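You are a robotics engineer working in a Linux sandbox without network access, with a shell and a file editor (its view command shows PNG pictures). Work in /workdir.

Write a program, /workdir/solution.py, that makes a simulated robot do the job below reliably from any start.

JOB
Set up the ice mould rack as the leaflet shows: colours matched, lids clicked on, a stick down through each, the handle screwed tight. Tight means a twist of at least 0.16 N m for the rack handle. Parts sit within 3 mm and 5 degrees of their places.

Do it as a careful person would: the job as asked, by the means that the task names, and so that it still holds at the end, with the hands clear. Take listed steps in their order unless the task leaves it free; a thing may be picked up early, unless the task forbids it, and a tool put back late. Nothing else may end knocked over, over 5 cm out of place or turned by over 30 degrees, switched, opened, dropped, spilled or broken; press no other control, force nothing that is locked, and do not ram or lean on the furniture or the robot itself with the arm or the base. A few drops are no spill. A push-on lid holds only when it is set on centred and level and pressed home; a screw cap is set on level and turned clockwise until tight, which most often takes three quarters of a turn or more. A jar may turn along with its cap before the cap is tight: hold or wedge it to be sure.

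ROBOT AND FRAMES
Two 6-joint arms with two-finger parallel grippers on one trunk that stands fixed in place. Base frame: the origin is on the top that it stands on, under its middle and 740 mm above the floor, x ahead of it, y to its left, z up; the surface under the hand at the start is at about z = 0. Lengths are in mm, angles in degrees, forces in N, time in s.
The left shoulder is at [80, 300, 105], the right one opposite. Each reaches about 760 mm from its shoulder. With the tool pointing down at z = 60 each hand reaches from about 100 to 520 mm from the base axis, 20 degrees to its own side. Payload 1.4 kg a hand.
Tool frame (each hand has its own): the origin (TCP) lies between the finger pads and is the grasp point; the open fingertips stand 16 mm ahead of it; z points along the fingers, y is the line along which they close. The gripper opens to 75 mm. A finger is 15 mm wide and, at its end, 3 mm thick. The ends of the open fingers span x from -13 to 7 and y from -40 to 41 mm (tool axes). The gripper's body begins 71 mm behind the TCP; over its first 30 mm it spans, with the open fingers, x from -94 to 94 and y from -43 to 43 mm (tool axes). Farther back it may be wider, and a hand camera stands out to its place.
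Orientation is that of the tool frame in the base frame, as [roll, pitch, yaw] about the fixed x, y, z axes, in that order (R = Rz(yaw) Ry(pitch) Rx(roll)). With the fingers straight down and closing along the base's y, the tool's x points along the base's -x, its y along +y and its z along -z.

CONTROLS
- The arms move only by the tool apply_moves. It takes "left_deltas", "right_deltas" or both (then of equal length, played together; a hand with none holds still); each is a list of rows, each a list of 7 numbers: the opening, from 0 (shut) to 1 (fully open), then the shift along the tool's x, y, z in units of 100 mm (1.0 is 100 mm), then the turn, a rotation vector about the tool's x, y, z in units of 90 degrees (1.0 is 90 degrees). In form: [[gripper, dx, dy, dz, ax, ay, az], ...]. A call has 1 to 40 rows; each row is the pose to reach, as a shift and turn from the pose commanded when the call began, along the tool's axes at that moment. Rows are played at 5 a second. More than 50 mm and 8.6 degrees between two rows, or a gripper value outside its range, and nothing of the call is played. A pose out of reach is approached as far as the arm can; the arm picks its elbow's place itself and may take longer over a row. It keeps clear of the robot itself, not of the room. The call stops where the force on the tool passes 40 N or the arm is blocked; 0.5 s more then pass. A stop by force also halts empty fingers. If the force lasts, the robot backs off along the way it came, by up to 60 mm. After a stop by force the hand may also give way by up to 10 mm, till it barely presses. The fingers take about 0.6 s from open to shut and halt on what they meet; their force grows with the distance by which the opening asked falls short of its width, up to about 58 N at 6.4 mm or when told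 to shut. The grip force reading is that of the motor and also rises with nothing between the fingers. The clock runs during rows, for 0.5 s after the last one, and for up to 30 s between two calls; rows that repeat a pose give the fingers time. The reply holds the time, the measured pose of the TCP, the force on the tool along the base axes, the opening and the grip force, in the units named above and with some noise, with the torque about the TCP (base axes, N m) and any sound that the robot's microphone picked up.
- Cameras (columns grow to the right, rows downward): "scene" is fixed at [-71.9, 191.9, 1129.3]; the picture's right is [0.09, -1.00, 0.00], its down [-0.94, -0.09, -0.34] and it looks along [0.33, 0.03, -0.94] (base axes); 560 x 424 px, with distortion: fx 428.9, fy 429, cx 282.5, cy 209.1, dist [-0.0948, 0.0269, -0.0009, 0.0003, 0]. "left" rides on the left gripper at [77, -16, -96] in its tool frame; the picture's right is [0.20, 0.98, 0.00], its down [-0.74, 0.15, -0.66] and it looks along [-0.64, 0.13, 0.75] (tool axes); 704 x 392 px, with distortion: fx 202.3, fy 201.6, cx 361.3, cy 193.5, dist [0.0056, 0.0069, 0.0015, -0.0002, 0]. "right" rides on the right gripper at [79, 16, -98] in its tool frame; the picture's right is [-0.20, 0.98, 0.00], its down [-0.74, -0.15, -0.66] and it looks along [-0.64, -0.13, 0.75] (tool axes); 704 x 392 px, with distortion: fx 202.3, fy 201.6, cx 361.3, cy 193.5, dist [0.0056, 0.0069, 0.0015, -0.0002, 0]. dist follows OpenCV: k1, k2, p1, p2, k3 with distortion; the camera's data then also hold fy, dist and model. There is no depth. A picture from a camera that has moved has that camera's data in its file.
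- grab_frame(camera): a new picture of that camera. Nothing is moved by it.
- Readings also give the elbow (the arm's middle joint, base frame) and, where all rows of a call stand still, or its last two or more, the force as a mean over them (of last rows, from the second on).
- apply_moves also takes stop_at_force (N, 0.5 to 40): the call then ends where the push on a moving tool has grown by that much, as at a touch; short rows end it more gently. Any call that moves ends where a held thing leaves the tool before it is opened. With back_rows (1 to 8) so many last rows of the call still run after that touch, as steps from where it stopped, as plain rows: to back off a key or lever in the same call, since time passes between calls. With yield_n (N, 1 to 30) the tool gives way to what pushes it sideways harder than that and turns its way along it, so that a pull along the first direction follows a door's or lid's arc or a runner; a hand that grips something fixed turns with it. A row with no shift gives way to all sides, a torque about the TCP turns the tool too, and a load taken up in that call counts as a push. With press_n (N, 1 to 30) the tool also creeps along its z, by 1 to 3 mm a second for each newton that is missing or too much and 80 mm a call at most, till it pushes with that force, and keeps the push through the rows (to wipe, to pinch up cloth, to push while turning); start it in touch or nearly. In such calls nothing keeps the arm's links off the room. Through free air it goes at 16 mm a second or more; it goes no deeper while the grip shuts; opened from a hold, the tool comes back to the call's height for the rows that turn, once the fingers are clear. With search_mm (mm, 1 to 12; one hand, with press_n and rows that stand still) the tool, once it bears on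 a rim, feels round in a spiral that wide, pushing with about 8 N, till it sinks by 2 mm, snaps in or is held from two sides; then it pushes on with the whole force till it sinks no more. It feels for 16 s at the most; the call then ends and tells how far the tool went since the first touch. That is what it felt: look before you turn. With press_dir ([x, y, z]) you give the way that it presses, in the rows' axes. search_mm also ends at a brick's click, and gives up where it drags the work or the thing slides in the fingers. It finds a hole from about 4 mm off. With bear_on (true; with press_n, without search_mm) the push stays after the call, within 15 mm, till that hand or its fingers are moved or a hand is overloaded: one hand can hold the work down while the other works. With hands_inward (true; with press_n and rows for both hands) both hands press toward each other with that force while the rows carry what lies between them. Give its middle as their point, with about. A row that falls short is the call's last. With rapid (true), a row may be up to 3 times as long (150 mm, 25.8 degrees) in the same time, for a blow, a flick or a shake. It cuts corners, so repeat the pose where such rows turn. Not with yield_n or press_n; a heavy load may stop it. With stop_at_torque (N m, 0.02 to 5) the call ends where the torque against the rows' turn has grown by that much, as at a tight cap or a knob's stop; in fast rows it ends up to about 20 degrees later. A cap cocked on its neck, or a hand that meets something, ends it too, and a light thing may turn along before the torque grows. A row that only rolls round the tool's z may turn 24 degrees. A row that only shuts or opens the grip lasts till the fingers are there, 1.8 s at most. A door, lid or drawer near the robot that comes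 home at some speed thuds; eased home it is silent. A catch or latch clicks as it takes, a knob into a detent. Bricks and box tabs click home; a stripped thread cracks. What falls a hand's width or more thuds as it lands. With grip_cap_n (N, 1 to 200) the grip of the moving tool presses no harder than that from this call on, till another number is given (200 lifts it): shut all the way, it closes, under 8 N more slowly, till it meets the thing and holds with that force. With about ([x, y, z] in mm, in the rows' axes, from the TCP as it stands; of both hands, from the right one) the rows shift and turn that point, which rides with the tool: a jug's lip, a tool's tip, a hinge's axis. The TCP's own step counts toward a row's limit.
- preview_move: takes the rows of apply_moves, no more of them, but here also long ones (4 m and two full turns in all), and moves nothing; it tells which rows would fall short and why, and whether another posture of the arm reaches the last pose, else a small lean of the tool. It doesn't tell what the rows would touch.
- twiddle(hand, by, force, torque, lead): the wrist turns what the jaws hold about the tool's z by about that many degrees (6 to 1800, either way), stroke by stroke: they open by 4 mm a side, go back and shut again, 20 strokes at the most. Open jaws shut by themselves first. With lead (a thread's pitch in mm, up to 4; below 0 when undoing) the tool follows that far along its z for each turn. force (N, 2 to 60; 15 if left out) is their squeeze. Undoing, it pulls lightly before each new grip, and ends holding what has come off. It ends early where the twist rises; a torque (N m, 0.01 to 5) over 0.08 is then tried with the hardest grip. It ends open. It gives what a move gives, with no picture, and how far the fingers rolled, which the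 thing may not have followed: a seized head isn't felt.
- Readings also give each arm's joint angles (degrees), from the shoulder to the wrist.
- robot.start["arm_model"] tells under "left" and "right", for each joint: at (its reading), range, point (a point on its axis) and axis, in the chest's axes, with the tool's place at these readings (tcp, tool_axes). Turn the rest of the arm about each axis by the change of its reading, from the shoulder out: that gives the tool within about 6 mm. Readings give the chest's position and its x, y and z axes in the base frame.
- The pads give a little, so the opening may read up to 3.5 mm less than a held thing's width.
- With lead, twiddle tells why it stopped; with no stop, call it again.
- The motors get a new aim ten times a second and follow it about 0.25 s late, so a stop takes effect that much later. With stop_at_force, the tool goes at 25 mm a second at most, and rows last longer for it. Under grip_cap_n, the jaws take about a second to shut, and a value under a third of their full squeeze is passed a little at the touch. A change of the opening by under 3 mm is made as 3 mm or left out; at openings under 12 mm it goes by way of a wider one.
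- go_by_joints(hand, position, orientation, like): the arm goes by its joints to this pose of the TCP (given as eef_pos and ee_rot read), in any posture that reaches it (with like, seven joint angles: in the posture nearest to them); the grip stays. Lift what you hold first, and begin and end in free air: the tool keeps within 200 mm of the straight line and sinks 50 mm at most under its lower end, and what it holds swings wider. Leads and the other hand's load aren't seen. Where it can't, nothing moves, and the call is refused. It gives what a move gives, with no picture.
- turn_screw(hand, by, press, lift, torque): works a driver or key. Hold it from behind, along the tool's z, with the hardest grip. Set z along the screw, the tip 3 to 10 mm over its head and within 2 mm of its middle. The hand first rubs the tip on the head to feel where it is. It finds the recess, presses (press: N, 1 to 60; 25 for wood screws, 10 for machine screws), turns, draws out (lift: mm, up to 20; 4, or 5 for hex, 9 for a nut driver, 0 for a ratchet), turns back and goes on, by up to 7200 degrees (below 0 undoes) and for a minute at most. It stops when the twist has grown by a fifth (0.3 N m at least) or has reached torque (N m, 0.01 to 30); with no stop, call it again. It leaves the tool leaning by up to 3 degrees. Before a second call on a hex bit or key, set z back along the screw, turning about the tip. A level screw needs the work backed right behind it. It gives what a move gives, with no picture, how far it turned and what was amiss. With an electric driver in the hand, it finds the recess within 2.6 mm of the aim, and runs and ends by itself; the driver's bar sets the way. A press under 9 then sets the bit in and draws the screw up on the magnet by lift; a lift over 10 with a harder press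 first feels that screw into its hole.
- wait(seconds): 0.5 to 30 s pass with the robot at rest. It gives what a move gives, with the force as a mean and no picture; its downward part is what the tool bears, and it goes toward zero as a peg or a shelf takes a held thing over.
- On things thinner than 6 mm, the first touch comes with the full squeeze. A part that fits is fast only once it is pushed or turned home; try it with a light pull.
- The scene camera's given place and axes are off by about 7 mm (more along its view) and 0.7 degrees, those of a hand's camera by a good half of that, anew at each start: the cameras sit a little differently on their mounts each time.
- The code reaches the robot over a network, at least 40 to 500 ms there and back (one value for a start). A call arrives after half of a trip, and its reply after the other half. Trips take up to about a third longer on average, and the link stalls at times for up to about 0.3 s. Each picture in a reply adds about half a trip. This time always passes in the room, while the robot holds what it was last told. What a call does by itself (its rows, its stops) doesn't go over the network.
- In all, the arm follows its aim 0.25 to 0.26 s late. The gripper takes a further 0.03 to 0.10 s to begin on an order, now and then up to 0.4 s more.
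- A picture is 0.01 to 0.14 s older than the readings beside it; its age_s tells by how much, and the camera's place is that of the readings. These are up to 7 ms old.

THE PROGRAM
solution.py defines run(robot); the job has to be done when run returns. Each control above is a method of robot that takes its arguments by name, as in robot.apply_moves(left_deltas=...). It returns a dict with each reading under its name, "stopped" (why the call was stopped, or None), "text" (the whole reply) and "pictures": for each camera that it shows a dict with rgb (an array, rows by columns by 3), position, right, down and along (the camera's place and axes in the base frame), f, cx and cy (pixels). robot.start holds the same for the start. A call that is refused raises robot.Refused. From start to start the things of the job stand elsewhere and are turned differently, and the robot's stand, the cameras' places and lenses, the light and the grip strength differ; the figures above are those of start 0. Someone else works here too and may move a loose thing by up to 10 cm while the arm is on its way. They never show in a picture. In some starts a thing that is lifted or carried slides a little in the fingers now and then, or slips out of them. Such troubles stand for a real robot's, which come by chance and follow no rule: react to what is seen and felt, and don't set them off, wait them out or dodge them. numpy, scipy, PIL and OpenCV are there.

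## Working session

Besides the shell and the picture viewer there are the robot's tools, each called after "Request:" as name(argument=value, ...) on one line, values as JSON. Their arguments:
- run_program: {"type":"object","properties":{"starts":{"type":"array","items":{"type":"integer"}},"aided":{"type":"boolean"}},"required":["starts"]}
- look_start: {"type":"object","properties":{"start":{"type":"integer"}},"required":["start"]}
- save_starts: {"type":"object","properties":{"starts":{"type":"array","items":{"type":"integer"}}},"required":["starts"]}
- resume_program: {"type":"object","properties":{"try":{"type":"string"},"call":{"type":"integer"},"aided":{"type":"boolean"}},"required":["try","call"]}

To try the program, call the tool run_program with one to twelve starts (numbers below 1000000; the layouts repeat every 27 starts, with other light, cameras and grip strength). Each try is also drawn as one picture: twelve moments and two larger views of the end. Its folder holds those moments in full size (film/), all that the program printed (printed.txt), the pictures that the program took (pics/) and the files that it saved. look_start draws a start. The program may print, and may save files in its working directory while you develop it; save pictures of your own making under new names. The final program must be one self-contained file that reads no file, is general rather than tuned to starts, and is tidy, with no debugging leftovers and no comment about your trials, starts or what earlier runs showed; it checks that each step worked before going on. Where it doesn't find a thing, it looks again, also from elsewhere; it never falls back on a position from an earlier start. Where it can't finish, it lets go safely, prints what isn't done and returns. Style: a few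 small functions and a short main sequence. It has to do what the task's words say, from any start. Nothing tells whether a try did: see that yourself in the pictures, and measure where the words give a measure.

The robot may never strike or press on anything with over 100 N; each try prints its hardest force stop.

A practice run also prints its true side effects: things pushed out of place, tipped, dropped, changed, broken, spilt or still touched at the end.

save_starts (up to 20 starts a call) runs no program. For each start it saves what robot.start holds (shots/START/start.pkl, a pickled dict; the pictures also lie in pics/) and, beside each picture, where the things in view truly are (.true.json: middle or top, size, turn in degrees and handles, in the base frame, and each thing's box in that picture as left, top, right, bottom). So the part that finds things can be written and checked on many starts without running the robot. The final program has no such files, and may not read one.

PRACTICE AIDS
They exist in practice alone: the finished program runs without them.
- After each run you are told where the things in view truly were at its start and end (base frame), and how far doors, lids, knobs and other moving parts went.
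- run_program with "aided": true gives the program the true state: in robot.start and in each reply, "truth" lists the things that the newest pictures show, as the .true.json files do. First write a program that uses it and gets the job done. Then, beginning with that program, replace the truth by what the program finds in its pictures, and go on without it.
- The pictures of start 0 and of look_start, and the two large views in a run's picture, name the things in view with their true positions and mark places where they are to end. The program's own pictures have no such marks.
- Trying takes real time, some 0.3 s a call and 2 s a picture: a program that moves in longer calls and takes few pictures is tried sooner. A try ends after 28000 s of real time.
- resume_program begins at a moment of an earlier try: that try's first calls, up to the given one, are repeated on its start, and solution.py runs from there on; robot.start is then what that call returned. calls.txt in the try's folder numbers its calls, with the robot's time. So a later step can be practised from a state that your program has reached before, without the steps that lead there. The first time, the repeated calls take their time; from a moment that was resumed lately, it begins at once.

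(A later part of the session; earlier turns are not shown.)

```bash
cd /workdir/dev; cat src/n_job.py
```

```text
# ---------------------------------------------------------------- taking a part

def look_again(scene):
    """Looks over all the table for the parts that are missing."""
    scene.sweeps += 1
    views = [view for arm in scene.workers for view in sweep(scene, arm, DICE.uniform(-15, 15))]
    scene.update_holder(views)
    scene.update_parts(views, (PURPLE, ORANGE, GREEN, STEEL))
    log('swept', ' | '.join(f'{p} {p.middle.round().astype(int)} t{p.tilt:.0f} {p.score:.2f}' for p in scene.loose(scene.due())))


def relocate(scene, part, views):
    """Finds the things anew that lie round the place where a loose part was."""
    if isinstance(part, Stick):
        return look_again(scene)
    scene.update_parts(views, [part.colour], part.middle)
    log('relocated', ' | '.join(f'{p} {p.middle.round().astype(int)} t{p.tilt:.0f} {p.score:.2f}' for p in scene.loose() if p.colour == part.colour))


def watch(scene, arm, view):
    """Makes sure that the loose parts near by are still where they were."""
    for part in scene.loose((Mould, Lid, Handle)):
        if part.score > SURE and np.linalg.norm((part.middle - view.tool[:3, 3])[:2]) < 220 and part is not arm.held and not part.checked:
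            part.others = Obstacles(scene.solids(part))
            colouring = part.colouring(view)
            if colouring is not None and colouring < 0.1 and all(np.linalg.norm(part.middle - spot) > 20 for spot in scene.doubted):
                scene.doubted.append(part.middle)
                log('gone', part, part.middle, colouring)
                relocate(scene, part, [view] + scene.look_round(arm, part.middle))
                raise Trouble(f"the {part} seemed to be gone")


def sight(scene, part, view, *options):
    """Fits a loose part to a picture, a stick by way of its holder, and tells how well it matches."""
    if part not in scene.contents(scene.holder):
        return scene.examine(part, [view], *options)
    score = scene.examine(scene.holder, [view])
    scene.examine(part, [view], None, (3, 2))
    return score


def check(scene, arm, part, R=None):
    """Looks at a loose part from near by, and all round it if it is not as expected."""
    azimuth = heading(part.middle - arm.base)
    if isinstance(part, Stick) and R is not None:
        R = leaning(azimuth, 10, wrap(heading(part.place[:3, 1]) - azimuth, 180))
    R = leaning(azimuth, 10) if R is None else R
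    view, before = scene.look_at(arm, apply(part.place, part.focus * Z), R, part=part), part.place
    part.score = sight(scene, part, view)
    log('check', part, part.middle, part.tilt, part.score)
    enough = 0.65 - 0.07 * min(part.looks, 3)
    if part.score <= min(enough, 0.5):
        part.place, views = before, [view] + scene.look_round(arm, part.middle)
        part.score = 0 if isinstance(part, Stick) else scene.examine(part, views)
        log('check again', part, part.middle, part.tilt, part.score)
        if part.score <= enough:
            part.looks += 1
            return relocate(scene, part, views)
        view = max(views, key=part.agreement)
    part.checked = True
    part.orient(view)
    scene.table.forget(Obstacles(part.solids()))
    watch(scene, arm, view)


def pick(scene, arm, part, grasp, tool):
    """Takes a part and lifts it."""
    grip, part.checked = inv(tool) @ part.place, False
    scene.go(arm, up(part.rises[0]) @ tool)
    view, before = arm.look(), part.place
    score = sight(scene, part, view, np.minimum(part.freedom(), [4, 4, 1.5, 1.5, 1.5, 4]), (5, 3, 2), None, -9)
    log('hover', part, gap(before, part.place), score)
    if score < 0.25:
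        part.place = before
        if part.colouring(view) is not None:
            raise Trouble(f"the {part} is not where it was")
    tool, out = part.place @ inv(grip), pull(scene, part)
    arm.straight(up(8) @ tool)
    arm.settle(up(8) @ tool)
    arm.straight(up(-2 * isinstance(part, Lid)) @ tool, free=False)
    arm.shut(grasp.squeeze)
    log('shut', arm.width, grasp.width, gap(arm.tool, tool), arm.force)
    if isinstance(part, Lid) and abs(arm.width + grasp.width - 30.5) < 3.5:
        grip = grip @ pose(spin(Z, 90))
    elif abs(arm.width - grasp.width + 1) > 3.5 or arm.width < 0.6:
        arm.open(grasp.opening)
        arm.straight(up(part.rises[0]) @ arm.tool)
        if isinstance(part, Stick):
            look_again(scene)
        raise Trouble(f"the {part} was not caught")
    arm.held, arm.slipped, arm.grip = part, False, nudged(np.eye(4), gap(arm.tool, tool) * (1, 0, not isinstance(part, Lid), 0, 1, 0)) @ grip
    if out.any():
        arm.straight(shift(out + 3 * Z) @ tool, free=False)
    arm.straight(shift(out + part.rises[0] * Z) @ tool)


def follow_slide(scene, arm, view):
    """Where the held stick seems to have slid in the fingers, looks at it against two more backgrounds, and takes the middle one of the three."""
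    stick = arm.held
    if slide := stick.slide(view):
        slides = [slide]
        for side in (-25, 25):
            scene.go(arm, shift(15 * Z + side * view.tool[:3, 1]) @ view.tool)
            slides.append(stick.slide(arm.look()))
        log('slides', slides)
        arm.grip = arm.grip @ up(-np.median(slides))
        stick.place = view.tool @ arm.grip
        scene.go(arm, view.tool)


def feel_grip(scene, arm, view):
    """Corrects where the held part sits in the fingers, trying wide turns and slides where a small correction does not fit."""
    part = arm.held
    old = arm.grip  # dbg
    if isinstance(part, Stick) and not part.misses:
        follow_slide(scene, arm, view)
    score = scene.examine(part, [view], part.slip, (8, 5, 3, 2), view.tool)
    if score < 0.45:
        fitted = part.place
        part.search(view, view.tool @ pose(spin(Y, np.arange(-40, 41, 2)), np.outer(range(-12, 7, 3), arm.grip[:3, 2])[:, None]).reshape(-1, 4, 4) @ arm.grip)
        wide = scene.examine(part, [view], part.slip, (5, 3, 2), view.tool)
        log('wide', score, wide, gap(np.eye(4), inv(view.tool) @ part.place @ inv(old)))
        if wide < score + 0.2:
            part.place = fitted
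    arm.grip = inv(view.tool) @ part.place
    log('in hand', gap(np.eye(4), arm.grip @ inv(old)), score)


def let_go(arm, place):
    part, arm.held = arm.held, None
    part.place, part.oriented, part.misses = place, False, 0
    arm.push((0, 0, 0), 0)
    arm.open(min(arm.width + 17, 75))
    with suppress(Trouble):
        arm.straight(up(part.rises[0]) @ arm.tool)


def touch_down(scene, arm, tool):
    """Brings the held part down on the table, after a look at the spot."""
    part = arm.held
    watch(scene, arm, scene.look_at(arm, (tool @ arm.grip)[:3, 3], tool[:3, :3], 150))
    scene.go(arm, up(part.rises[0]) @ tool)
    arm.straight(up(-2) @ tool, free=False, mm=7)
    log('touch down', part, (tool @ arm.grip)[:3, 3], gap(arm.tool, tool), arm.force)


def plan_swing(scene, arm):
    """Tool poses that swing round the knob of the held handle while its foot stands on the table, or None."""
    knob, lean, share = apply(arm.grip, KNOB * Z), lean_of(arm.grip), np.linspace(0, 1, 9)
    grips = pinch(KNOB, 0, lean + (-22 - lean) * share) @ shift(-knob)
    spots = np.reshape([spot for spot in free_spots(scene, arm.held, 25) if not spot[2] and spot[0] > 20], (-1, 1, 1, 1, 3))
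    tilts = np.outer((-4, 0, 4), 1 - share) - 4 * share
    tools = (pose(spin(Z, ANY_WAY)[:, None, None] @ spin(Y, tilts), spots) @ grips).reshape(-1, len(share), 4, 4)
    q = arm.joints_for(np.concatenate([tools, up(25) @ tools[:, ::8]], 1))
    tools, q = (column[slack(q).min(1) > 4] for column in (tools, q))
    room = arm.room(q[:, :9:4], scene.obstacles(arm), arm.width).min(1) if len(tools) else np.zeros(1)
    if room.max() < 4:
        return None
    q, ahead = q[:, 0], tools[:, 0, 2, 2]
    cost = 4 * ramp(room, 16, 4) + 99 * (room < 4) + abs(q[:, 4:]).sum(1) / 60 + ramp(q[:, 2], 70, 20) + abs(q[:, 0] - arm.q[0]) / 300 - 6 * ahead
    log('swing', lean, (tools[cost.argmin(), 0] @ arm.grip)[:3, 3], tilt_of(tools[cost.argmin(), 0] @ pose(DOWN)), q[cost.argmin()], room[cost.argmin()])
    return tools[cost.argmin()]


def swing(scene, arm, tools):
    """Stands the handle on the table, swings the loosened fingers round its knob till they hold it from above, and looks how they do."""
    part, knob = arm.held, apply(arm.grip, KNOB * Z)
    touch_down(scene, arm, tools[0])
    arm.push(knob, 5)
    arm.shut(13)
    tools = shift((arm.tool @ arm.grip - tools[0] @ arm.grip)[:3, 3]) @ tools
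    log('stands', apply(arm.tool, arm.grip[:3, 3]), arm.force)
    sunk = 0
    for tool in tools:
        arm.send(along([arm.aim, arm.loaded(arm.joints_for(up(-sunk) @ tool), knob, 7)], 12, 3))
        sunk = (apply(tool, knob) - apply(arm.tool, knob))[2]
        log('   swung', apply(arm.tool, knob) - apply(tool, knob), arm.force, arm.width)
        if sunk > 10:
            break
    arm.shut(part.squeeze)
    standing = arm.tool
    arm.straight(up(25) @ standing)
    view = arm.look()
    x, lean = grid(range(-9, 10, 3), range(-90, 10)).reshape(-1, 2).T
    places = standing @ shift(np.outer(x, X) + knob) @ inv(pinch(KNOB, 0, lean))
    sink = places[:, 2, 3] - 7 * np.hypot(places[:, 0, 2], places[:, 1, 2])
    part.search(view, view.tool @ inv(standing) @ (shift(np.outer(-sink, Z)) @ places)[abs(sink) < 16])
    log('found', lean_of(inv(view.tool) @ part.place), apply(inv(view.tool) @ part.place, 105 * Z))
    scene.examine(part, [view], [2, 0.7, 0.4, 1, 1, 1], (3, 2, 2), view.tool)
    arm.grip = inv(view.tool) @ part.place
    log('fitted', lean_of(arm.grip), apply(arm.grip, 105 * Z), arm.grip[:3, 3])


def upright(scene, arm):
    """Gets the knob of the held handle into the fingers from above. One that keeps missing the stud is stood on the table and looked at again."""
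    part = arm.held
    for again in (part.misses % 3 == 2, False):
        if -76 < lean_of(arm.grip) < 30 and (again or not part.goes_home(arm.grip, arm.width)) and (tools := plan_swing(scene, arm)) is not None:
            swing(scene, arm, tools)


# ---------------------------------------------------------------- putting a part in the rack

FACE = 18  # the steps of a stroke from one of the knob's ten faces to the next
BESIDE = 38.0  # how far along the rack from the stud its top is bare, with the most room between the lids
TRIES = np.array([(0, 0), (0, 0), (3, 0), (-3, 0), (0, 2.3), (0, -2.3), (0, 0), (6, 0), (-6, 0)])  # where to aim after so many misses, along the tool's x and y


def track_rack(scene, arm, view):
    """Corrects where the rack is, and looks round for it if it is not there."""
    old = scene.rack.place  # dbg
    score = scene.examine(scene.rack, [view])
    log('rack', gap(old, scene.rack.place), score)
    if score < 0.3:
        tops = [80 * (hole in scene.seated(Lid)) or 74 * (hole in scene.seated(Mould)) for hole in range(6)]
        views = scene.look_round(arm, scene.rack.middle)
        scene.move(scene.rack, max((search_rack(view, tops) for view in views), key=lambda found: found[0])[1])
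        scene.examine(scene.rack, views)
        raise Trouble("the rack has been moved")


def hover(scene, arm, tool):
    """Brings the held part over the place of its release; a stick or the handle so that the camera has its foot against something plain."""
    over = up(arm.held.rises[1]) @ tool
    if isinstance(arm.held, Handle):
        return scene.go(arm, shift(BESIDE * arm.side * scene.rack.place[:3, 1]) @ over)
    if isinstance(arm.held, Stick):
        foot, eye = apply(over, [arm.grip[:3, 3], arm.mount()[:3, 3]])
        back = (foot - eye) * (1, 1, 0) * (foot[2] - Lid.seat - Lid.rim[1]) / (foot - eye)[2]
        for side in np.array([-17, 17]) * arm.side * (-1) ** arm.held.misses:
            with suppress(NoWay):
                return scene.go(arm, shift(back + side * unit(over[:3, 1] * (1, 1, 0))) @ over)
    scene.go(arm, over)


def aim_at(scene, arm, hole, tool):
    """Brings the held part over a hole, looks at both, and gives the tool's pose for the part's release there."""
    part, grip = arm.held, arm.grip
    turned = scene.rack.place[:3, :3].T @ (tool @ grip)[:3, :3]
    hover(scene, arm, tool)
    view = arm.look()
    old = scene.rack.place  # dbg
    score = scene.examine(scene.rack, [view], [3, 3, 0.01, 0.01, 0.01, 0.7], (4, 3, 2))
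    log('rack near', gap(old, scene.rack.place), score)
    if score < 0.3:
        raise Trouble("the rack is not where it was")
    feel_grip(scene, arm, view)
    if np.linalg.norm(gap(grip, arm.grip)[3:]) > 8:
        raise Trouble(f"the {part} has turned in the fingers")
    spot = scene.rack.seat_for(part, hole, part.release)[:3, 3]
    if isinstance(part, Stick):
        lid = scene.seated(Lid)[hole]
        if scene.examine(lid, [view], [1.5, 1.5, 0.3, 1, 1, 0.01], (4, 3, 2)) > 0.4:
            log('slot', apply(lid.place, lid.height * Z) - spot, lid.tilt)
            spot[:2] = apply(lid.place, lid.height * Z)[:2]
    log('truly', part.middle, truths(part.middle))
    return pose(scene.rack.place[:3, :3] @ turned, spot + TRIES[part.misses % len(TRIES)] @ unit(tool[:3, :2].T * (1, 1, 0))) @ inv(arm.grip)


def foot_height(arm):
    return (arm.tool @ arm.grip)[2, 3]


def feed(arm, tool, touch, end):
    """Lines the held part's foot up over the height at which it may touch, and lowers it step by step. Tells whether it has got to the end."""
    foot, spot = arm.grip[:3, 3], (tool @ arm.grip)[:3, 3]
    aim, last = up(-spot[2]) @ tool, np.inf
    arm.straight(up(touch + 13) @ aim)
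    arm.settle(up(touch + 13) @ aim, foot)
    for height in np.arange(touch + 7, end - 9, -5):
        arm.straight(up(height) @ aim, free=False)
        log('   fed', height, apply(arm.tool, foot) - spot * (1, 1, 0), arm.force)
        if foot_height(arm) < end or foot_height(arm) > max(last - 2.6, height + 4):
            break
        last = foot_height(arm)
        if last > touch + 1:
            aim = shift(0.7 * (spot - apply(arm.tool, foot)) * (1, 1, 0)) @ aim
    return foot_height(arm) < end


def put_mould(scene, arm, tool):
    if not feed(arm, tool, Rack.centre, Rack.centre - 8):
        return False
    arm.straight(tool, free=False, mm=7)
    return foot_height(arm) < Mould.release + 6


def hook(scene, arm, tool):
    """Tilts the held lid, hooks its skirt over the mould's rim, and levels it."""
    foot = apply(tool, arm.grip[:3, 3])
    stages = ((14, 6, 20), (14, 6, 8), (14, -3.5, 7), (0, -2.5, 4), (0, 0, -2))
    ways = np.array([[shift(foot + aside * way + rise * Z) @ pose(spin(np.cross(Z, way), tilt)) @ shift(-foot) @ tool for tilt, aside, rise in stages]
                     for way in circle(1, n=8)])
    q = arm.joints_for(ways[:, :3])
    under = [mould for mould in scene.seated(Mould).values() if np.linalg.norm((mould.middle - foot)[:2]) < 10]
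    spare = np.minimum(slack(q), arm.room(q, scene.obstacles(arm, *under), arm.width) + 3).min(1)
    if spare.max() < 0.5:
        return feed(arm, tool, Lid.seat + 4, Lid.seat)
    first, *rest = ways[(np.minimum(spare, 5) + DICE.uniform(0, 1, len(ways)) - 9 * (spare < 0.5)).argmax()]
    arm.straight(first)
    arm.settle(first, arm.grip[:3, 3])
    for T in rest:
        arm.straight(T, free=False, mm=4)
    log('hooked', apply(arm.tool, arm.grip[:3, 3]) - foot, arm.force, spare.round())


def put_lid(scene, arm, tool):
    """Sets a lid on its mould and presses it till it clicks."""
    foot, arm.heard = arm.grip[:3, 3], ""
    hook(scene, arm, tool)
    for newtons in range(8, 39, 6):
        if "snap" in arm.heard or arm.force[2] > 33 or foot_height(arm) > Lid.seat + 5:
            break
        arm.push(foot, newtons)
    log('pressed', newtons, apply(arm.tool, foot) - apply(tool, foot), arm.force)
    return "snap" in arm.heard


def put_stick(scene, arm, tool):
    """Feeds a stick into its slot, and lets it slide down till the fingers shut on nothing above it."""
    if not feed(arm, tool, Lid.seat + Lid.height, Stick.release + 5):
        if (longer := foot_height(arm) - Lid.seat - Lid.height) > 1:
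            arm.grip = arm.grip @ up(-min(longer + 1, 12))
        return False
    opening = arm.width + 15
    for _ in range(5):
        arm.open(opening)
        arm.straight(up(max(Stick.seat + Stick.height + 20 - arm.tool[2, 3], 0)) @ arm.tool)
        arm.shut(arm.squeeze)
        log('slid', arm.width)
        if arm.width < 0.6:
            break
        arm.straight(up(-12) @ arm.tool, free=False)
    return True


def stroke(arm, tool, knob):
    """The joint angles, two degrees apart, of the longest clockwise stroke about the knob that passes this tool pose; and where it does."""
    axis = shift(*apply(tool, knob)[:2], 0)
    q = arm.joints_for(axis @ pose(spin(Z, np.arange(180, -181, -2))) @ inv(axis) @ tool)
    free = np.r_[(slack(q[:-1]) > 2) & (abs(np.diff(q, axis=0)).max(1) < 12) & (arm.own_room(q[:-1], 46) > 6), False]
    first = last = 90
    while free[last + 1] and last < 144:
        last += 1
    while first and free[first - 1] and last - first < 90:
        first -= 1
    log('strokes', first, last)
    return q[first:last + 1], 90 - first


def tighten(arm, tool):
    """Screws the handle down stroke by stroke, bearing on it so that the rack stays put. Tells whether it has got tight."""
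    knob = apply(arm.grip, KNOB * Z)
    q, at = stroke(arm, tool, knob)
    turned = careful = snug = 0
    for _ in range(40):
        twist = 0
        with suppress(Trouble):
            while at < len(q) - 1 and twist < TIGHT and snug < 30:
                step = min(1 if turned < careful else 6, len(q) - 1 - at)
                at, turned = at + step, turned + 2 * step
                arm.send(along([arm.aim, arm.loaded(q[at] + np.clip(8 * (q[at] - arm.q), -arm.PLAY, arm.PLAY), knob, 9)], 25, 7))
                twist = arm.reply[arm.hand + "_ft_torque"][2]
                careful, snug = turned + 30 if twist > 0.16 else careful, snug + 2 * step if twist > 0.24 else 0
                if twist > 0.16 or at == len(q) - 1:  # dbg
                    log('turn', turned, twist, rotvec(arm.tool[:3, :3] @ arm.tool_at(arm.aim)[:3, :3].T)[2], apply(arm.tool, knob) - apply(tool, knob), arm.force, arm.width)
        tight, snug = twist >= TIGHT or snug >= 30, 0
        if (tight and turned > 360) or turned > 2500:
            return tight
        arm.push(knob, 0)
        arm.open(46)
        back = at % FACE if at >= FACE else 0
        arm.follow(q[back:at + 1:3][::-1], free=False)
        arm.shut(Handle.squeeze)
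        at, arm.slipped = back, False
        if arm.width < 20:
            raise Trouble("the handle has not stayed on the stud")
    return False


def put_handle(scene, arm, tool):
    """Feels the rack's height with the handle's socket, sets that on the stud, and screws it tight."""
    feed(arm, shift(BESIDE * arm.side * scene.rack.place[:3, 1]) @ tool, Rack.centre, Rack.centre - 10)
    give = np.clip(Rack.centre - foot_height(arm), -2, 6)
    log('landed', foot_height(arm), arm.force)
    arm.straight(up(22) @ arm.tool)
    tool = aim_at(scene, arm, 6, tool)
    feed(arm, tool, Rack.stud_top - give, Handle.seat + 2 - give)
    log('on stud', foot_height(arm) + give, truths(scene.rack.middle))
    if abs(foot_height(arm) + give - Handle.release) > 2.8:
        return False
    arm.held.tight = tighten(arm, up(foot_height(arm) - Handle.release) @ tool)
    return True


def shown_seated(scene, part, views):
    """Whether the pictures show a part at its place in the rack."""
    seat, score = part.place, scene.examine(part, views, [1.5, 1.5, 2, 1, 1, 0.01])
    log('PLACED', part, part.hole, gap(seat, part.place), score, truths(part.middle))
    part.place = seat
    return score > 0.5


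def confirm(scene, arm, part):
    """Makes sure by sight that a part is where it has been put in the rack."""
    if not shown_seated(scene, part, [scene.look_at(arm, apply(part.place, part.height * Z), arm.tool[:3, :3])]):
        if not shown_seated(scene, part, views := scene.look_round(arm, part.middle)):
            look_for(scene, part, views)
            raise Trouble(f"the {part} is not in its place")


def look_for(scene, part, views):
    """Finds a part that has got away: a mould or a stick may have fallen into its place."""
    part.hole, lost = None, part.place
    for hole in scene.free_holes(part) if isinstance(part, (Mould, Stick)) and type(part) is scene.due() else ():
        part.hole, part.place = hole, scene.rack.seat_for(part, hole, part.seat)
        if np.linalg.norm((part.place - lost)[:2, 3]) < 30 and shown_seated(scene, part, views):
            return
    scene.things.remove(part)
    scene.update_parts(views, [part.colour], lost[:3, 3])


def deliver(scene, arm, wanted):
    """Puts the held part in the rack, or on the table for another grip."""
    part = arm.held
    if type(part) is scene.due() is Handle and arm.width > 20 and np.isfinite(home_costs(scene, part, [6])[0, scene.workers.index(arm), 0]):
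        upright(scene, arm)
    hole, tool = destination(scene, arm, wanted)
    if hole is not None:
        view = scene.look_at(arm, (scene.rack.middle + scene.rack.seat_for(part, hole, 48)[:3, 3]) / 2, tool[:3, :3], 140)
        track_rack(scene, arm, view)
    else:
        view = arm.look()
    feel_grip(scene, arm, view)
    hole, tool = destination(scene, arm, hole)
    log('deliver', part, hole, arm.joints_for(tool))
    if hole is None:
        touch_down(scene, arm, tool)
        return let_go(arm, tool @ arm.grip)
    tool = aim_at(scene, arm, hole, tool)
    if not {Mould: put_mould, Lid: put_lid, Stick: put_stick, Handle: put_handle}[type(part)](scene, arm, tool):
        part.misses += 1
        arm.straight(up(part.release + part.rises[1] - foot_height(arm)) @ arm.tool)
        raise Trouble(f"the {part} did not go in")
    part.hole = hole
    let_go(arm, up(part.seat - part.release) @ tool @ arm.grip)
    if not isinstance(part, Handle):
        confirm(scene, arm, part)


# ---------------------------------------------------------------- the job

FAULTS = (Trouble, ValueError, LookupError)  # the last two come from pictures that show too little to reckon with


def draw_aside(scene, part):
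    """Draws the rack by its stud a little away from a part that lies half under it."""
    rack = scene.rack
    side = apply(inv(rack.place), part.middle)[:2] / rack.bulk[0][:2]
    away = -rack.place[:3, abs(side).argmax()] * np.sign(side[abs(side).argmax()])
    others = np.vstack([moved_balls(other.place, other.balls) for other in scene.loose() if other is not part] + [(0, 0, 0, 52)])
    rooms = Obstacles(rack.solids()).apart(moved_balls(pose(p=np.outer(range(42 - scene.drawn), -away)), others))
    drag = away * np.cumprod(rooms[1:] >= min(rooms[0], 3)).sum()
    ways = [(*accesses(arm, [rack.by_stud], rack.place, [0 * Z, 30 * Z, drag, drag + 30 * Z], scene.obstacles(arm, rack)), arm) for arm in scene.workers]
    cost, (tool,), arm = min(ways, key=lambda way: way[0])
    log('draw', part, drag, cost, arm.hand)
    scene.drawn += max(int(np.linalg.norm(drag)), 15)
    if np.isfinite(cost) and drag.any():
        arm.opening, before = rack.by_stud.opening, rack.place
        track_rack(scene, arm, scene.look_at(arm, rack.middle, tool[:3, :3]))
        tool = rack.place @ inv(before) @ tool
        scene.go(arm, up(30) @ tool)
        arm.straight(tool, free=False)
        arm.shut(rack.by_stud.squeeze)
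        start = arm.tool
        arm.haul(shift(drag) @ start)
        log('drawn', arm.width, gap(arm.tool, shift(drag) @ tool), arm.force)
        scene.move(rack, shift((arm.tool - start)[:3, 3] * (1, 1, 0)) @ rack.place)
        arm.push((0, 0, 0), 0)
        arm.open(rack.by_stud.opening)
        arm.straight(up(30) @ arm.tool)
        track_rack(scene, arm, scene.look_at(arm, rack.middle, tool[:3, :3]))
        check(scene, arm, part)


def advance(scene):
    """Takes one step toward having the parts that are due in the rack, after freeing those that lie in it."""
    scene.daring, racked = 0, Obstacles(scene.rack.solids())
    for part in scene.loose(Plastic):
        if part.score > SURE and scene.drawn < 30 and part.middle[2] < 35 and racked.distance(part.middle, 30) < 22:
            if not np.isfinite(grasp_costs(scene, part, [part.place])).any():
                return draw_aside(scene, part)
    wanted = [part for part in scene.loose(Handle) if pull(scene, part).any()] or [part for part in scene.loose(scene.due()) if scene.free_holes(part)]
    sure = [part for part in wanted if part.score > SURE or part.checked]
    unchecked = sorted((part for part in wanted if not part.checked and part.looks < 3), key=lambda part: part.looks - part.score)
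    way = choose(scene, sure) if sure else None
    if way is None and unchecked:
        part = unchecked[0]
        part.looks += 1
        return check(scene, sorted(scene.workers, key=lambda arm: np.linalg.norm(part.middle - arm.base))[-(part.looks == 2)], part)
    if way is None and sure:
        scene.daring = 4
        way = choose(scene, sure)
    if way is None:
        log('no way', *[f'{p} {p.middle}' for p in sure])
        return look_again(scene)
    part, arm, grasp, hole = way
    log('choose', part, part.middle, part.tilt, arm.hand, part.grasps.index(grasp), hole)
    tool = reach(scene, arm, part, part.place, part.rises[0], [grasp])[1][0]
    part.failures.append(tool)
    arm.opening = grasp.opening
    if part.checked:
        pick(scene, arm, part, grasp, tool)
        deliver(scene, arm, hole)
    else:
        check(scene, arm, part, tool[:3, :3])
        part.failures.pop()


def recover(scene):
    """Makes sure of what the hands hold after something has gone wrong, and looks for what they have lost."""
    for arm in scene.workers:
        if arm.held and not arm.slipped:
            arm.shut(arm.squeeze)
        if arm.held and (arm.slipped or arm.width < 0.6):
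            part, spot = arm.held, arm.tool[:3, 3]
            log('LOST', part, spot, arm.width)
            let_go(arm, arm.tool @ arm.grip)
            look_for(scene, part, scene.look_round(arm, spot))


def assemble(scene):
    """Puts all the parts in the rack, in the leaflet's order."""
    done = vain = 0
    while scene.due() and vain < 24 and scene.sweeps < 4:
        checkpoint(scene)
        try:
            holding = [arm for arm in scene.workers if arm.held]
            deliver(scene, holding[0], None) if holding else advance(scene)
        except FAULTS:
            log('TROUBLE', trouble_text())
            vain += 1
            with suppress(*FAULTS):
                recover(scene)
        vain += 1
        if done < (count := len(scene.things) - len(scene.loose(Thing))):
            done, vain, scene.sweeps = count, 0, 0


def retire(scene):
    """Leaves what a hand still holds on the table, takes the hands clear, and tells what is not done."""
    for arm in scene.workers:
        with suppress(*FAULTS):
            if arm.held:
                tool = destination(scene, arm, None, home=False)[1]
                touch_down(scene, arm, tool)
                let_go(arm, tool @ arm.grip)
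        with suppress(*FAULTS):
            scene.park(arm)
    missing = [f"{count - len(scene.seated(kind))} x {kind.__name__.lower()}" for kind, count in JOB.items() if len(scene.seated(kind)) < count]
    missing += ["tightening the handle" for handle in scene.seated(Handle).values() if not handle.tight]
    print("Not done: " + ", ".join(missing) if missing else "The rack is set up.")


def run(robot):
    robot = Spy(robot)  # dbg
    scene = Scene(robot)
    try:
        survey(scene)
        brief(scene)  # dbg
        assemble(scene)
    except FAULTS as fault:
        log('FAULT', trouble_text())
        print(f"Stopped: {fault}.")
    checkpoint(scene)
    retire(scene)
    log('ALL DONE' if scene.due() is None else 'GAVE UP')
```

```bash
cd /workdir/dev; cat src/f_things.py
```

```text
# ---------------------------------------------------------------- the things of the job

KNOB = 105.0  # how far the middle of the handle's knob is from its foot


class Thing:
    """Something whose shape is known. Its own origin is the middle of its foot, and z runs up through it."""

    centre, fewest = 0.0, 20  # the height of its middle; the fewest points of its edges that show it well
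    oriented, home_grasps = False, None  # whether orient has been at work; the grasps that it goes home in, if they differ
    slip = [3, 0.7, 2, 1, 3, 1]  # how far it may be from where it is thought to be in the fingers, along and about the tool's axes
    patience = np.inf  # how often it may miss its place before it is set down for a new grip
    pieces = ()  # the corners of its convex pieces
    riders = ()  # the parts that help to show it, each with its pose in this thing's axes

    def __init__(self, place, colour=None):
        self.place, self.colour = place, colour
        self.hole = None  # where in the rack it has been put
        self.others = None  # the obstacles that may hide it
        self.score, self.checked = 1.0, False  # how sure it is, and whether it has been seen from near by
        self.failures, self.looks = [], 0  # the tool poses that have not got it home; how often it has been looked for
        self.misses = 0  # how often it has not gone in since it was taken

    def __str__(self):
        return COLOURS[self.colour] + type(self).__name__.lower()

    @classmethod
    def lying(cls, colour, middle, yaw=0.0, tilt=0.0):
        """One that has its middle here and leans by tilt toward yaw."""
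        return cls(pose(spin(Z, yaw) @ spin(Y, tilt), middle) @ shift(0, 0, -cls.centre), colour)

    @property
    def middle(self):
        return apply(self.place, self.centre * Z)

    @property
    def tilt(self):
        return tilt_of(self.place)

    def solids(self):
        return [(self.place, solid) for solid in self.bulk]

    def hidden(self, view, points):
        return np.zeros(len(points), bool) if self.others is None else self.others.hide(points, view.eye)

    def marks(self, view, place, reach):
        """Marks on its edges if it had this pose, and how many points of these are in view."""
        marks, step = (np.concatenate(column) for column in zip(*self.edges(view, place, reach)))
        step[self.hidden(view, apply(place, marks[:, :3]))] = np.nan
        marks, count = marks[step > 9], np.isfinite(step).sum()
        for part, seat in self.riders:
            more, seen = part.marks(view, place @ seat, reach)
            marks, count = np.r_[marks, np.c_[apply(seat, more[:, :3]), more[:, 3:]]], count + seen
        return marks, count

    def refit(self, views, spread=None, reaches=(8, 5, 3, 2), pivot=None, floor=-2):
        """Moves its edges onto those in the pictures, not under the floor. The spread is for a shift and a turn in the pivot's axes."""
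        pivot = shift(self.middle) if pivot is None else pivot
        x, relative = np.zeros(6), inv(pivot) @ self.place
        for reach in reaches:
            marks = [(view, found) for view in views if len(found := self.marks(view, self.place, reach)[0]) >= 4]
            if marks:
                x = solve(lambda x: np.concatenate([misses(view, found, nudged(pivot, x) @ relative) for view, found in marks]),
                          self.freedom() if spread is None else spread, reach / 2, x, 2)
                self.place = nudged(pivot, x) @ relative
        sunk = min([0] + [apply(self.place, corners)[:, 2].min() - floor for corners in self.pieces])
        if sunk < 0 and views:
            ray = self.middle - views[0].eye
            self.place = shift(-sunk * ray / min(ray[2], -30)) @ self.place

    def agreement(self, view):
        """The share of its visible edges that the picture has, when it may be shifted a little."""
        marks, count = self.marks(view, self.place, 3)
        off = misses(view, marks, self.place) - grid(*[np.arange(-2, 2.1, 0.5)] * 2).reshape(-1, 2) @ marks[:, 5:].T
        return ramp(abs(off) - 0.3 * view.scale(self.middle), 1.3, 0.5).sum(1).max() / max(count, self.fewest)

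    def likeness(self, views):
        """How well the pictures that show its place agree that it is there, from 0 to 1; None if none does."""
        scores = [ramp(colouring, 0, 0.7) * self.agreement(view) for view in views if (colouring := self.colouring(view)) is not None]
        return np.mean(sorted(scores)[len(scores) // 3:]) if scores else None

    def colouring(self, view):
        """How well its colours fit those in the picture; None if too little of it is in view."""
        return 1.0

    def orient(self, view):
        """Makes out what only a picture from near by shows."""

    def goes_home(self, grip, width):
        """Whether it can be put in its place with this grip."""
        return True

    def search(self, view, places):
        self.place = max(places, key=lambda place: self.support(view, place))

    def support(self, view, place):
        """How much more of its silhouette would lie on steps in the picture than not, in pixels."""
        _, uv, normal = self.silhouette(view, place, 90)
        lengths = np.linalg.norm(uv - np.roll(uv, 1, 0), axis=1)
        uv = uv + grid((-1.5, 0, 1.5), [0])
        steps = np.linalg.norm(view.colours(uv + 1.2 * normal) - view.colours(uv - 1.2 * normal), axis=-1)
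        return np.nansum((ramp(steps, 6, 22) - 0.5) * np.minimum(lengths, np.roll(lengths, -1)), 1).max()

    def silhouette(self, view, place, count):
        """The outlines of its convex pieces, without what lies within another piece."""
        pieces = [outline(view, place, corners, count // (2 if n else 1)) for n, corners in enumerate(self.pieces)]
        points, uv, normal = (np.vstack(column) for column in zip(*pieces))
        keep = np.ones(len(uv), bool)
        for _, rim, out in pieces:
            if len(rim) and len(pieces) > 1:
                keep &= (uv @ out.T - (rim * out).sum(1)).max(1) > -0.5
        return points[keep], uv[keep], normal[keep]

    def tinted(self, view):
        return lambda rgb: np.dstack([rgb, 120 * view.tint(rgb, self.colour)])


class Plastic(Thing):
    """A mould or a lid."""

    def holes(self):
        return np.flatnonzero(Rack.hole_colours == self.colour)

    def edges(self, view, place, reach):
        """Steps along its rim, and along its silhouette except where the rim or the rack's colour would mislead."""
        radius, height, sign = self.rim
        eye = unit(apply(inv(place), view.eye) - height * Z)
        all_round = sign < 0 and reach <= 3 and eye[2] > 0.25
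        points, uv, normal = self.silhouette(view, place, 64)
        marks, step = edge_marks(view, points, uv, normal, reach, self.tinted(view) if reach > 2 else None)
        if self.hole is not None:
            step[view.tint(view.colours(uv + normal * (reach + 1)), self.colour) > 0.4] = np.nan
        yield marks, np.where(all_round & (points[:, 2] > height - 8), np.nan, step)
        points, uv, normal = outline(view, place, circle(radius, height, 64), 48)
        keep = all_round | (eye[2] > 0.25) & (points @ unit(eye * (1, 1, 0)) > 0.3 * radius)
        marks, step = edge_marks(view, points[keep], uv[keep], normal[keep], reach, brightness, sign)
        yield marks, 1.7 * step

    def colouring(self, view):
        """How much more its inside has its colour than its surroundings do."""
        points, uv, normal = outline(view, self.place, self.pieces[0][::2], 24)
        seen = ~self.hidden(view, apply(self.place, points))
        if seen.sum() < 8:
            return None
        inward = (uv[seen].mean(0) - uv[seen]) * np.array([0.2, 0.55])[:, None, None]
        *inside, around = view.tint(view.colours(uv[seen] + np.r_[inward, [normal[seen] * (1.5 + 2 * view.scale(self.middle))]]), self.colour)
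        if np.isfinite(inside).sum() < 16:
            return None
        return np.nanmean(inside) - (self.hole is None) * np.nansum(around) / max(np.isfinite(around).sum(), 1)


class Mould(Plastic):
    centre, focus, height, rim = 37.0, 37.0, 70.0, (22.8, 70, -1)
    seat, release, rises = 6.0, 8.0, (25, 54)
    slip, patience = [3, 0.7, 2, 1.5, 3, 1.5], 1
    pieces = [np.r_[circle(17.5, -1, 64), circle(24, 70, 64)]]
    bulk = [(0, 0, 17.5, 24.5, 0, 70)]
    balls = beads((0, 0, 14, 22), (0, 0, 58, 28), count=2)
    grasps = ([Grasp(pinch(62, 6, lean), ANY_WAY, 48, 66, 10, abs(lean) / 15) for lean in range(-60, 61, 12)]
              + [Grasp(pinch(50, 10, side * lean), ANY_WAY, 45, 66, 10, lean / 15) for lean in (72, 85, 100, 115, 130) for side in (-1, 1)]
              + [Grasp(pinch(30, 14, side * lean), ANY_WAY, 41, 54, 10, 9) for lean in (75, 90, 105) for side in (-1, 1)])

    def rests(self, spot, azimuth):
        """How it can be left on a spot of the table: standing, or lying with its mouth sideways or toward the arm."""
        return [shift(spot)] + [self.lying(None, spot + 21 * Z, azimuth + yaw, 84.5).place for yaw in (95, 180, -95)]

    def freedom(self):
        return [20, 20, 4, 0.3, 0.3, 0.01] if self.tilt < 10 else [20, 20, 4, 6, 6, 12]

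    def edges(self, view, place, reach):
        """Seen straight into its mouth, its floor is all that shows how it leans."""
        yield from super().edges(view, place, reach)
        eye = apply(inv(place), view.eye)
        if self.hole is None and np.hypot(*eye[:2]) < 0.25 * eye[2] and eye[2] < 230:
            points, uv, normal = outline(view, place, circle(16, 2, 64), 32)
            marks, step = edge_marks(view, points, uv, normal, reach, lambda rgb: 150 * chroma(rgb) / (rgb.max(-1) + 15), -1)
            clear = np.hypot(*(points + (eye - points) * self.height / eye[2])[:, :2].T) < 20
            yield marks, np.where(clear & (step > 9), step, np.nan)


class Lid(Plastic):
    """A cap, and on it a boss with a funnel to the slot, which lies along x."""

    centre, focus, height, rim = 10.0, 10.0, 25.0, (27.3, 11, 1)
    seat, release, rises, patience = 68.5, 68.5, (25, 26), 3
    pieces = [drum(27.3, 0, 11), box((-10, -5.8, 11), (10, 5.8, height))]
    bulk = [(0, 0, 27.3, 27.3, 0, 11), (10, 5.8, 0, 0, 11, height)]
    balls = np.c_[circle(22, 6, 12), np.full(12, 8)]
    by_boss = [Grasp(pinch(11 + abs(lean) / 10, 16, lean, turn), EITHER_WAY, width, width + 20, 20, abs(lean) / 10 + turn / 60)
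               for lean in range(-40, 31, 10) for turn, width in ((0, 11.5), (90, 20))]
    by_skirt = [Grasp(pinch(3.5 + abs(lean) / 8, 16, lean), ANY_WAY, 54.5, 72, 10, 3 + abs(lean) / 10) for lean in (-40, -25, -10, 10, 25)]
    grasps = by_boss + by_skirt
    home_grasps = by_boss + [NO_GRASP] * len(by_skirt)

    def goes_home(self, grip, width):
        return width < 30

    def rests(self, spot, azimuth):
        return [level_pose(*spot[:2], yaw, spot[2]) for yaw in (0, 45, 90, 135)]

    def freedom(self):
        return [20, 20, 4, 4, 4, 4 if self.oriented else 0.01]

    def edges(self, view, place, reach):
        yield from super().edges(view, place, reach)
        if self.oriented and reach <= 3:
            for corners in (self.pieces[1], self.pieces[1][1::2]):
                yield edge_marks(view, *outline(view, place, corners, 20), 2)

    def orient(self, view):
        """Turns it so that the boss's top is brighter than the funnel and the surroundings."""
        def frame(half_length, half_width, z):
            return np.r_[grid(np.linspace(-half_length, half_length, 7), (-half_width, half_width), [z]).reshape(-1, 3),
                         grid((-half_length, half_length), (-half_width / 3, half_width / 3), [z]).reshape(-1, 3)]
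        zones = np.r_[frame(5, 0.7, self.height - 2), frame(8.7, 4.6, self.height), frame(11.7, 7.4, self.height)]
        weights = np.repeat([-1, 1.6, -0.6], len(zones) // 3)
        places = self.place @ pose(spin(Z, np.arange(0, 180, 4))[:, None], grid(*[np.linspace(-2, 2, 7)] * 2, [0]).reshape(-1, 3))
        scores = np.nan_to_num(np.log(brightness(view.at(apply(places, zones))) + 10) @ weights)
        self.place, self.oriented = places[scores.max(1).argmax(), 24], True
        self.refit([view], None, (2, 2))


class Stick(Thing):
    """Its width lies along x, and its ends are round."""

    centre, focus, height, fewest = 57.0, 82.0, 114.0, 8
    seat, release, rises = 9.0, 68.0, (34, 38)
    slip = [1.5, 0.5, 1, 0.7, 2, 0.3]
    spine = np.outer(np.arange(5, 111, 3), Z)
    foot = (5 * (Z - spin(Y, np.arange(-90, 91, 10)) @ Z)[:, None] + (Y, -Y)).reshape(-1, 3)
    pieces = [np.r_[foot, height * Z - foot]]
    bulk = [(5, 1, 0, 0, 0, height)]
    balls = beads((0, 0, 4, 6), (0, 0, 110, 6), count=10)
    by_faces = [Grasp(pinch(height, 8, lean), EITHER_WAY, 2, 24, 20, abs(lean) / 15 + max(lean, 0) / 4 + abs(height - 58) / 20)
                for lean in range(-50, 51, 10) for height in (48, 58, 72, 90)]
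    by_edges = [Grasp(pinch(height, 8, lean, 90), EITHER_WAY, 10, 22, 20, 2 + abs(lean) / 15 + abs(height - 58) / 20)
                for lean in range(-60, 0, 10) for height in (48, 58, 72, 90)]
    grasps = by_faces + by_edges

    def holes(self):
        return range(6)

    def rests(self, spot, azimuth):
        """It does not stand by itself."""
        return []

    def freedom(self):
        return [1.5, 1.5, 0.1, 1, 1.5, 0.01]

    def likeness(self, views):
        return max((ramp(colouring, 0, 0.7) for view in views if (colouring := self.colouring(view)) is not None), default=None)

    def strip(self, view, place):
        """Its middle line in a picture: the pixels, the normals, and half its width there."""
        _, uv, normal = line(view, place, self.spine, Z)
        half = sum(abs(((view.project(apply(place, self.spine + side)) - uv) * normal).sum(1, keepdims=True)) for side in (5 * X, Y))
        return uv, normal, np.maximum(half, 1.2)

    def colouring(self, view):
        """How much of it is pale, and unlike what lies to both sides."""
        uv, normal, half = (column[~self.hidden(view, apply(self.place, self.spine))] for column in self.strip(view, self.place))
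        middle, *flanks = (view.colours(uv + side * (half + 2) * normal) for side in (0, -1, 1))
        r, g, b = middle.T
        pale = ramp(r - b, 0, 12) * ramp(r - g, -30, -15) * ramp(b / (r + 1), 0.25, 0.38)
        scores = pale * ramp(np.linalg.norm(middle - flanks, axis=-1).min(0), 10, 30)
        return np.nanmean(scores) if np.isfinite(scores).sum() > 4 else None

    def overhang(self, view, place, farthest):
        """The picture's direction toward its foot, and how many pixels farther than that its strip runs; NaN if the strip has no clear end."""
        uv, normal, half = self.strip(view, place)
        down, beyond = unit(uv[0] - uv[3]), np.arange(-45, farthest, 0.5)
        foot = ((view.project(apply(place, self.foot)) - uv[0]) @ down).max()
        strip = view.colours(uv[0] + np.outer(beyond + foot, down) + np.outer((0, -1, 1), (half[0] + 2.2) * normal[0])[:, None])
        seen = np.isfinite(strip).all((0, 2))
        if self.hole is not None or not seen[beyond < -8].any():
            return down, np.nan
        beyond, strip = beyond[seen], strip[:, seen]
        total = stands_out(strip, half[0, 0]).cumsum() - 0.004 * beyond ** 2
        end = beyond[total.argmax()] + 0.25
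        return down, end if total.max() > total[abs(beyond - end) > 3].max(initial=-9) + 1 else np.nan

    def edges(self, view, place, reach):
        """The strip along its middle line, and its foot where that strip ends."""
        uv, normal, half = self.strip(view, place)
        yield edge_marks(view, self.spine, uv, normal, reach, half=half)
        down, end = self.overhang(view, place, 20 if self.misses else 8)
        if np.isfinite(end):
            points, uv, normal = outline(view, place, self.foot, 120)
            tip = normal @ down > 0.75
            yield np.c_[points, uv + end * down, normal][tip], np.full(tip.sum(), 99.0)

    def slide(self, view):
        """How far the picture shows it to have slid down in the fingers; 0 if not clearly."""
        down, end = self.overhang(view, self.place, 50)
        slides = np.arange(0, 30, 0.5)
        runs = (view.project(apply(self.place, np.outer(-slides, Z))) - view.project(self.place[:3, 3])) @ down
        return slides[np.nan_to_num(abs(runs - end), nan=999).argmin()] if end > 7 else 0

    def search(self, view, places):
        """Its edges tell wide turns already."""


class Handle(Thing):
    """A steel socket, a rod and a black knob, which counts as its middle."""

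    centre, focus, height = KNOB, 80.0, 116.0
    seat, release, rises, squeeze, tight = 50.0, 57.0, (30, 19), 30, False
    slip = [1, 0.7, 0.4, 1, 1, 1]
    pieces = [drum(15.1, 95, 116), drum(8, 0, 16), drum(5, 16, 95)]
    bulk = [(0, 0, 8, 5, 0, 95), (0, 0, 16, 16, 95, 116)]
    balls = np.r_[beads((0, 0, 6, 9), (0, 0, 88, 7), count=7), [(0, 0, KNOB, 19)]]
    grasps = ([Grasp(pinch(KNOB, 8, lean), ANY_WAY, 31, 50, 30, abs(abs(lean) - 66) / 15) for lean in (-60, -70, -85, -100, 60, 72, 85, 100)]
              + [Grasp(pinch(height, 13, side * lean), ANY_WAY, 8, 24, 30, 9 + abs(lean - 85) / 30 + (65 - height) / 20)
                 for height in (65, 40) for lean in (70, 85, 100, 115, 130) for side in (-1, 1)])
    home_grasps = [Grasp(pinch(KNOB, 4, -22), ANY_WAY, 31, 50, 30)] * 2 + [NO_GRASP] * (len(grasps) - 2)

    def holes(self):
        return [6]

    def goes_home(self, grip, width):
        """It has to be held from above, with its socket in the camera's view."""
        return -38 < lean_of(grip) < -6

    def rests(self, spot, azimuth):
        return [self.lying(None, spot + 16 * Z + spin(Z, yaw) @ (50 * X), yaw, 85).place for yaw in azimuth + np.array([-90, -45, 0, 45, 90])]

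    def freedom(self):
        return [20, 20, 0.3, 0.5, 0.5, 12] if self.oriented else [20, 20, 4, 3, 3, 12]

    def orient(self, view):
        """Lays it on the table or on a board, whichever the picture shows round its knob."""
        knob = view.project(self.middle)
        around = view.at(view.on_level(knob, 20) * (1, 1, 0) + circle(30, BOARD / 2))
        pale = np.nansum(view.tint(around, PALE)) / (np.nansum(view.woodiness(around)) + 1)
        self.place = self.lying(None, view.on_level(knob, 16 + BOARD * ramp(pale, 0.3, 0.7)), heading(self.place[:3, 2]), 85).place
        self.oriented = True
        self.refit([view], None, (5, 3, 2))

    def silhouette(self, view, place, count):
        """With the far rim of the socket's shoulder, which shows against any background, while the socket's side mirrors that."""
        rim = outline(view, place, circle(8, 16), count // 2)
        far = rim[2] @ unit(np.subtract(*view.project(apply(place, [0 * Z, 16 * Z])))) > 0.2
        return [np.r_[outer, inner[far]] for outer, inner in zip(super().silhouette(view, place, count), rim)]

    def support(self, view, place):
        """More where the socket's side is darker than its shoulder and than what lies beyond it."""
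        facing = spin(Z, np.array([-30, 0, 30])) @ unit(apply(inv(place), view.eye) * (1, 1, 0))
        shoulder, side, beyond = (brightness(view.at(apply(place, radius * facing + z * Z))).mean() for radius, z in ((6.3, 16), (8, 8), (8, -6)))
        return super().support(view, place) + 30 * np.nan_to_num(ramp(np.minimum(shoulder, beyond) / (side + 1), 0.95, 1.15))

    def edges(self, view, place, reach):
        points, uv, normal = self.silhouette(view, place, 60)
        rod = (points[:, 2] > 17) & (points[:, 2] < 94)
        for some, feature in ((~rod, None), (rod, self.tinted(view))):
            yield edge_marks(view, points[some], uv[some], normal[some], reach, feature)

    @staticmethod
    def rod_scores(view, places):
        """For each of these poses, how much of the rod is colder in colour than the wood to both sides of it; NaN if it is out of view."""
        axis = apply(places, np.outer(np.arange(36, 88, 5), Z))
        aside = 11 * unit(np.cross(axis - view.eye, places[..., None, :3, 2]))
        rod, flanks = view.at(axis), np.minimum(warmth(view.at(axis - aside)), warmth(view.at(axis + aside)))
        scores = ramp(greyness(rod), 0, 0.5) * ramp(flanks - np.maximum(warmth(rod), 0), 0.1, 0.35)
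        seen = np.isfinite(scores).sum(-1)
        return np.where(seen > 5, np.nansum(scores, -1) / np.maximum(seen, 1), np.nan)

    def colouring(self, view):
        score = (self.rod_scores(view, self.place) if self.middle[2] < 45 else 1) * greyness(view.at(self.middle + circle(7, n=6))).mean()
        return score if np.isfinite(score) and not self.hidden(view, self.middle[None]).any() else None


class Holder(Thing):
    """The block in which the sticks stand in a row along x, on a board."""

    centre, fewest, shown_by = 30.0, 40, Stick
    slots = np.arange(-2.5, 3) * 36
    bulk = [(110, 14, 0, 0, -BOARD, centre)]

    def freedom(self):
        return [10, 10, 0.01, 0.01, 0.01, 2]

    def edges(self, view, place, reach):
        """Steps round its top, and round its dark empty slots."""
        yield edge_marks(view, *outline(view, place, box((-108, -14, 0), (108, 14, self.centre))[1::2], 40), reach)
        for slot in self.slots:
            if all(abs(seat[0, 3] - slot) > 9 for _, seat in self.riders):
                yield edge_marks(view, *outline(view, place, box((slot - 6, -1.7, 0), (slot + 6, 1.7, self.centre))[1::2], 10), reach, brightness, -1)


class Rack(Thing):
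    """Its y runs from the green holes to the purple ones."""

    centre, fewest, stud_top, shown_by = 48.0, 60, 62.0, Lid
    holes = np.array([[x, y, 48.0] for y in (76, 0, -76) for x in (46, -46)])
    hole_colours = np.repeat([PURPLE, ORANGE, GREEN], 2)
    bulk = [(83, 118, 0, 0, 0, centre), (0, 0, 8, 5, centre, stud_top)]
    by_stud = Grasp(pinch(53, 16, 0), ANY_WAY, 8, 24, 30)

    def seat_for(self, part, hole, z):
        """The pose of a part in this hole, or on the stud, with its foot so high."""
        return self.place @ level_pose(*np.r_[self.holes, [Z]][hole, :2], 90, z)

    def freedom(self):
        return [8, 8, 0.01, 0.01, 0.01, 2]

    def edges(self, view, place, reach):
        """Steps in colourfulness at both edges of the rings round its holes."""
        for hole, colour in zip(self.holes, self.hole_colours):
            for radius, side in ((30.7, 1), (23.2, -1)):
                points, uv, normal = outline(view, place, hole + circle(radius, n=96))
                marks, step = edge_marks(view, points, uv, normal * side, reach, chroma, 1)
                yield marks, step * (hue(view.colours(marks[:, 3:5] - 1.5 * marks[:, 5:]), colour) > 0.5)
```

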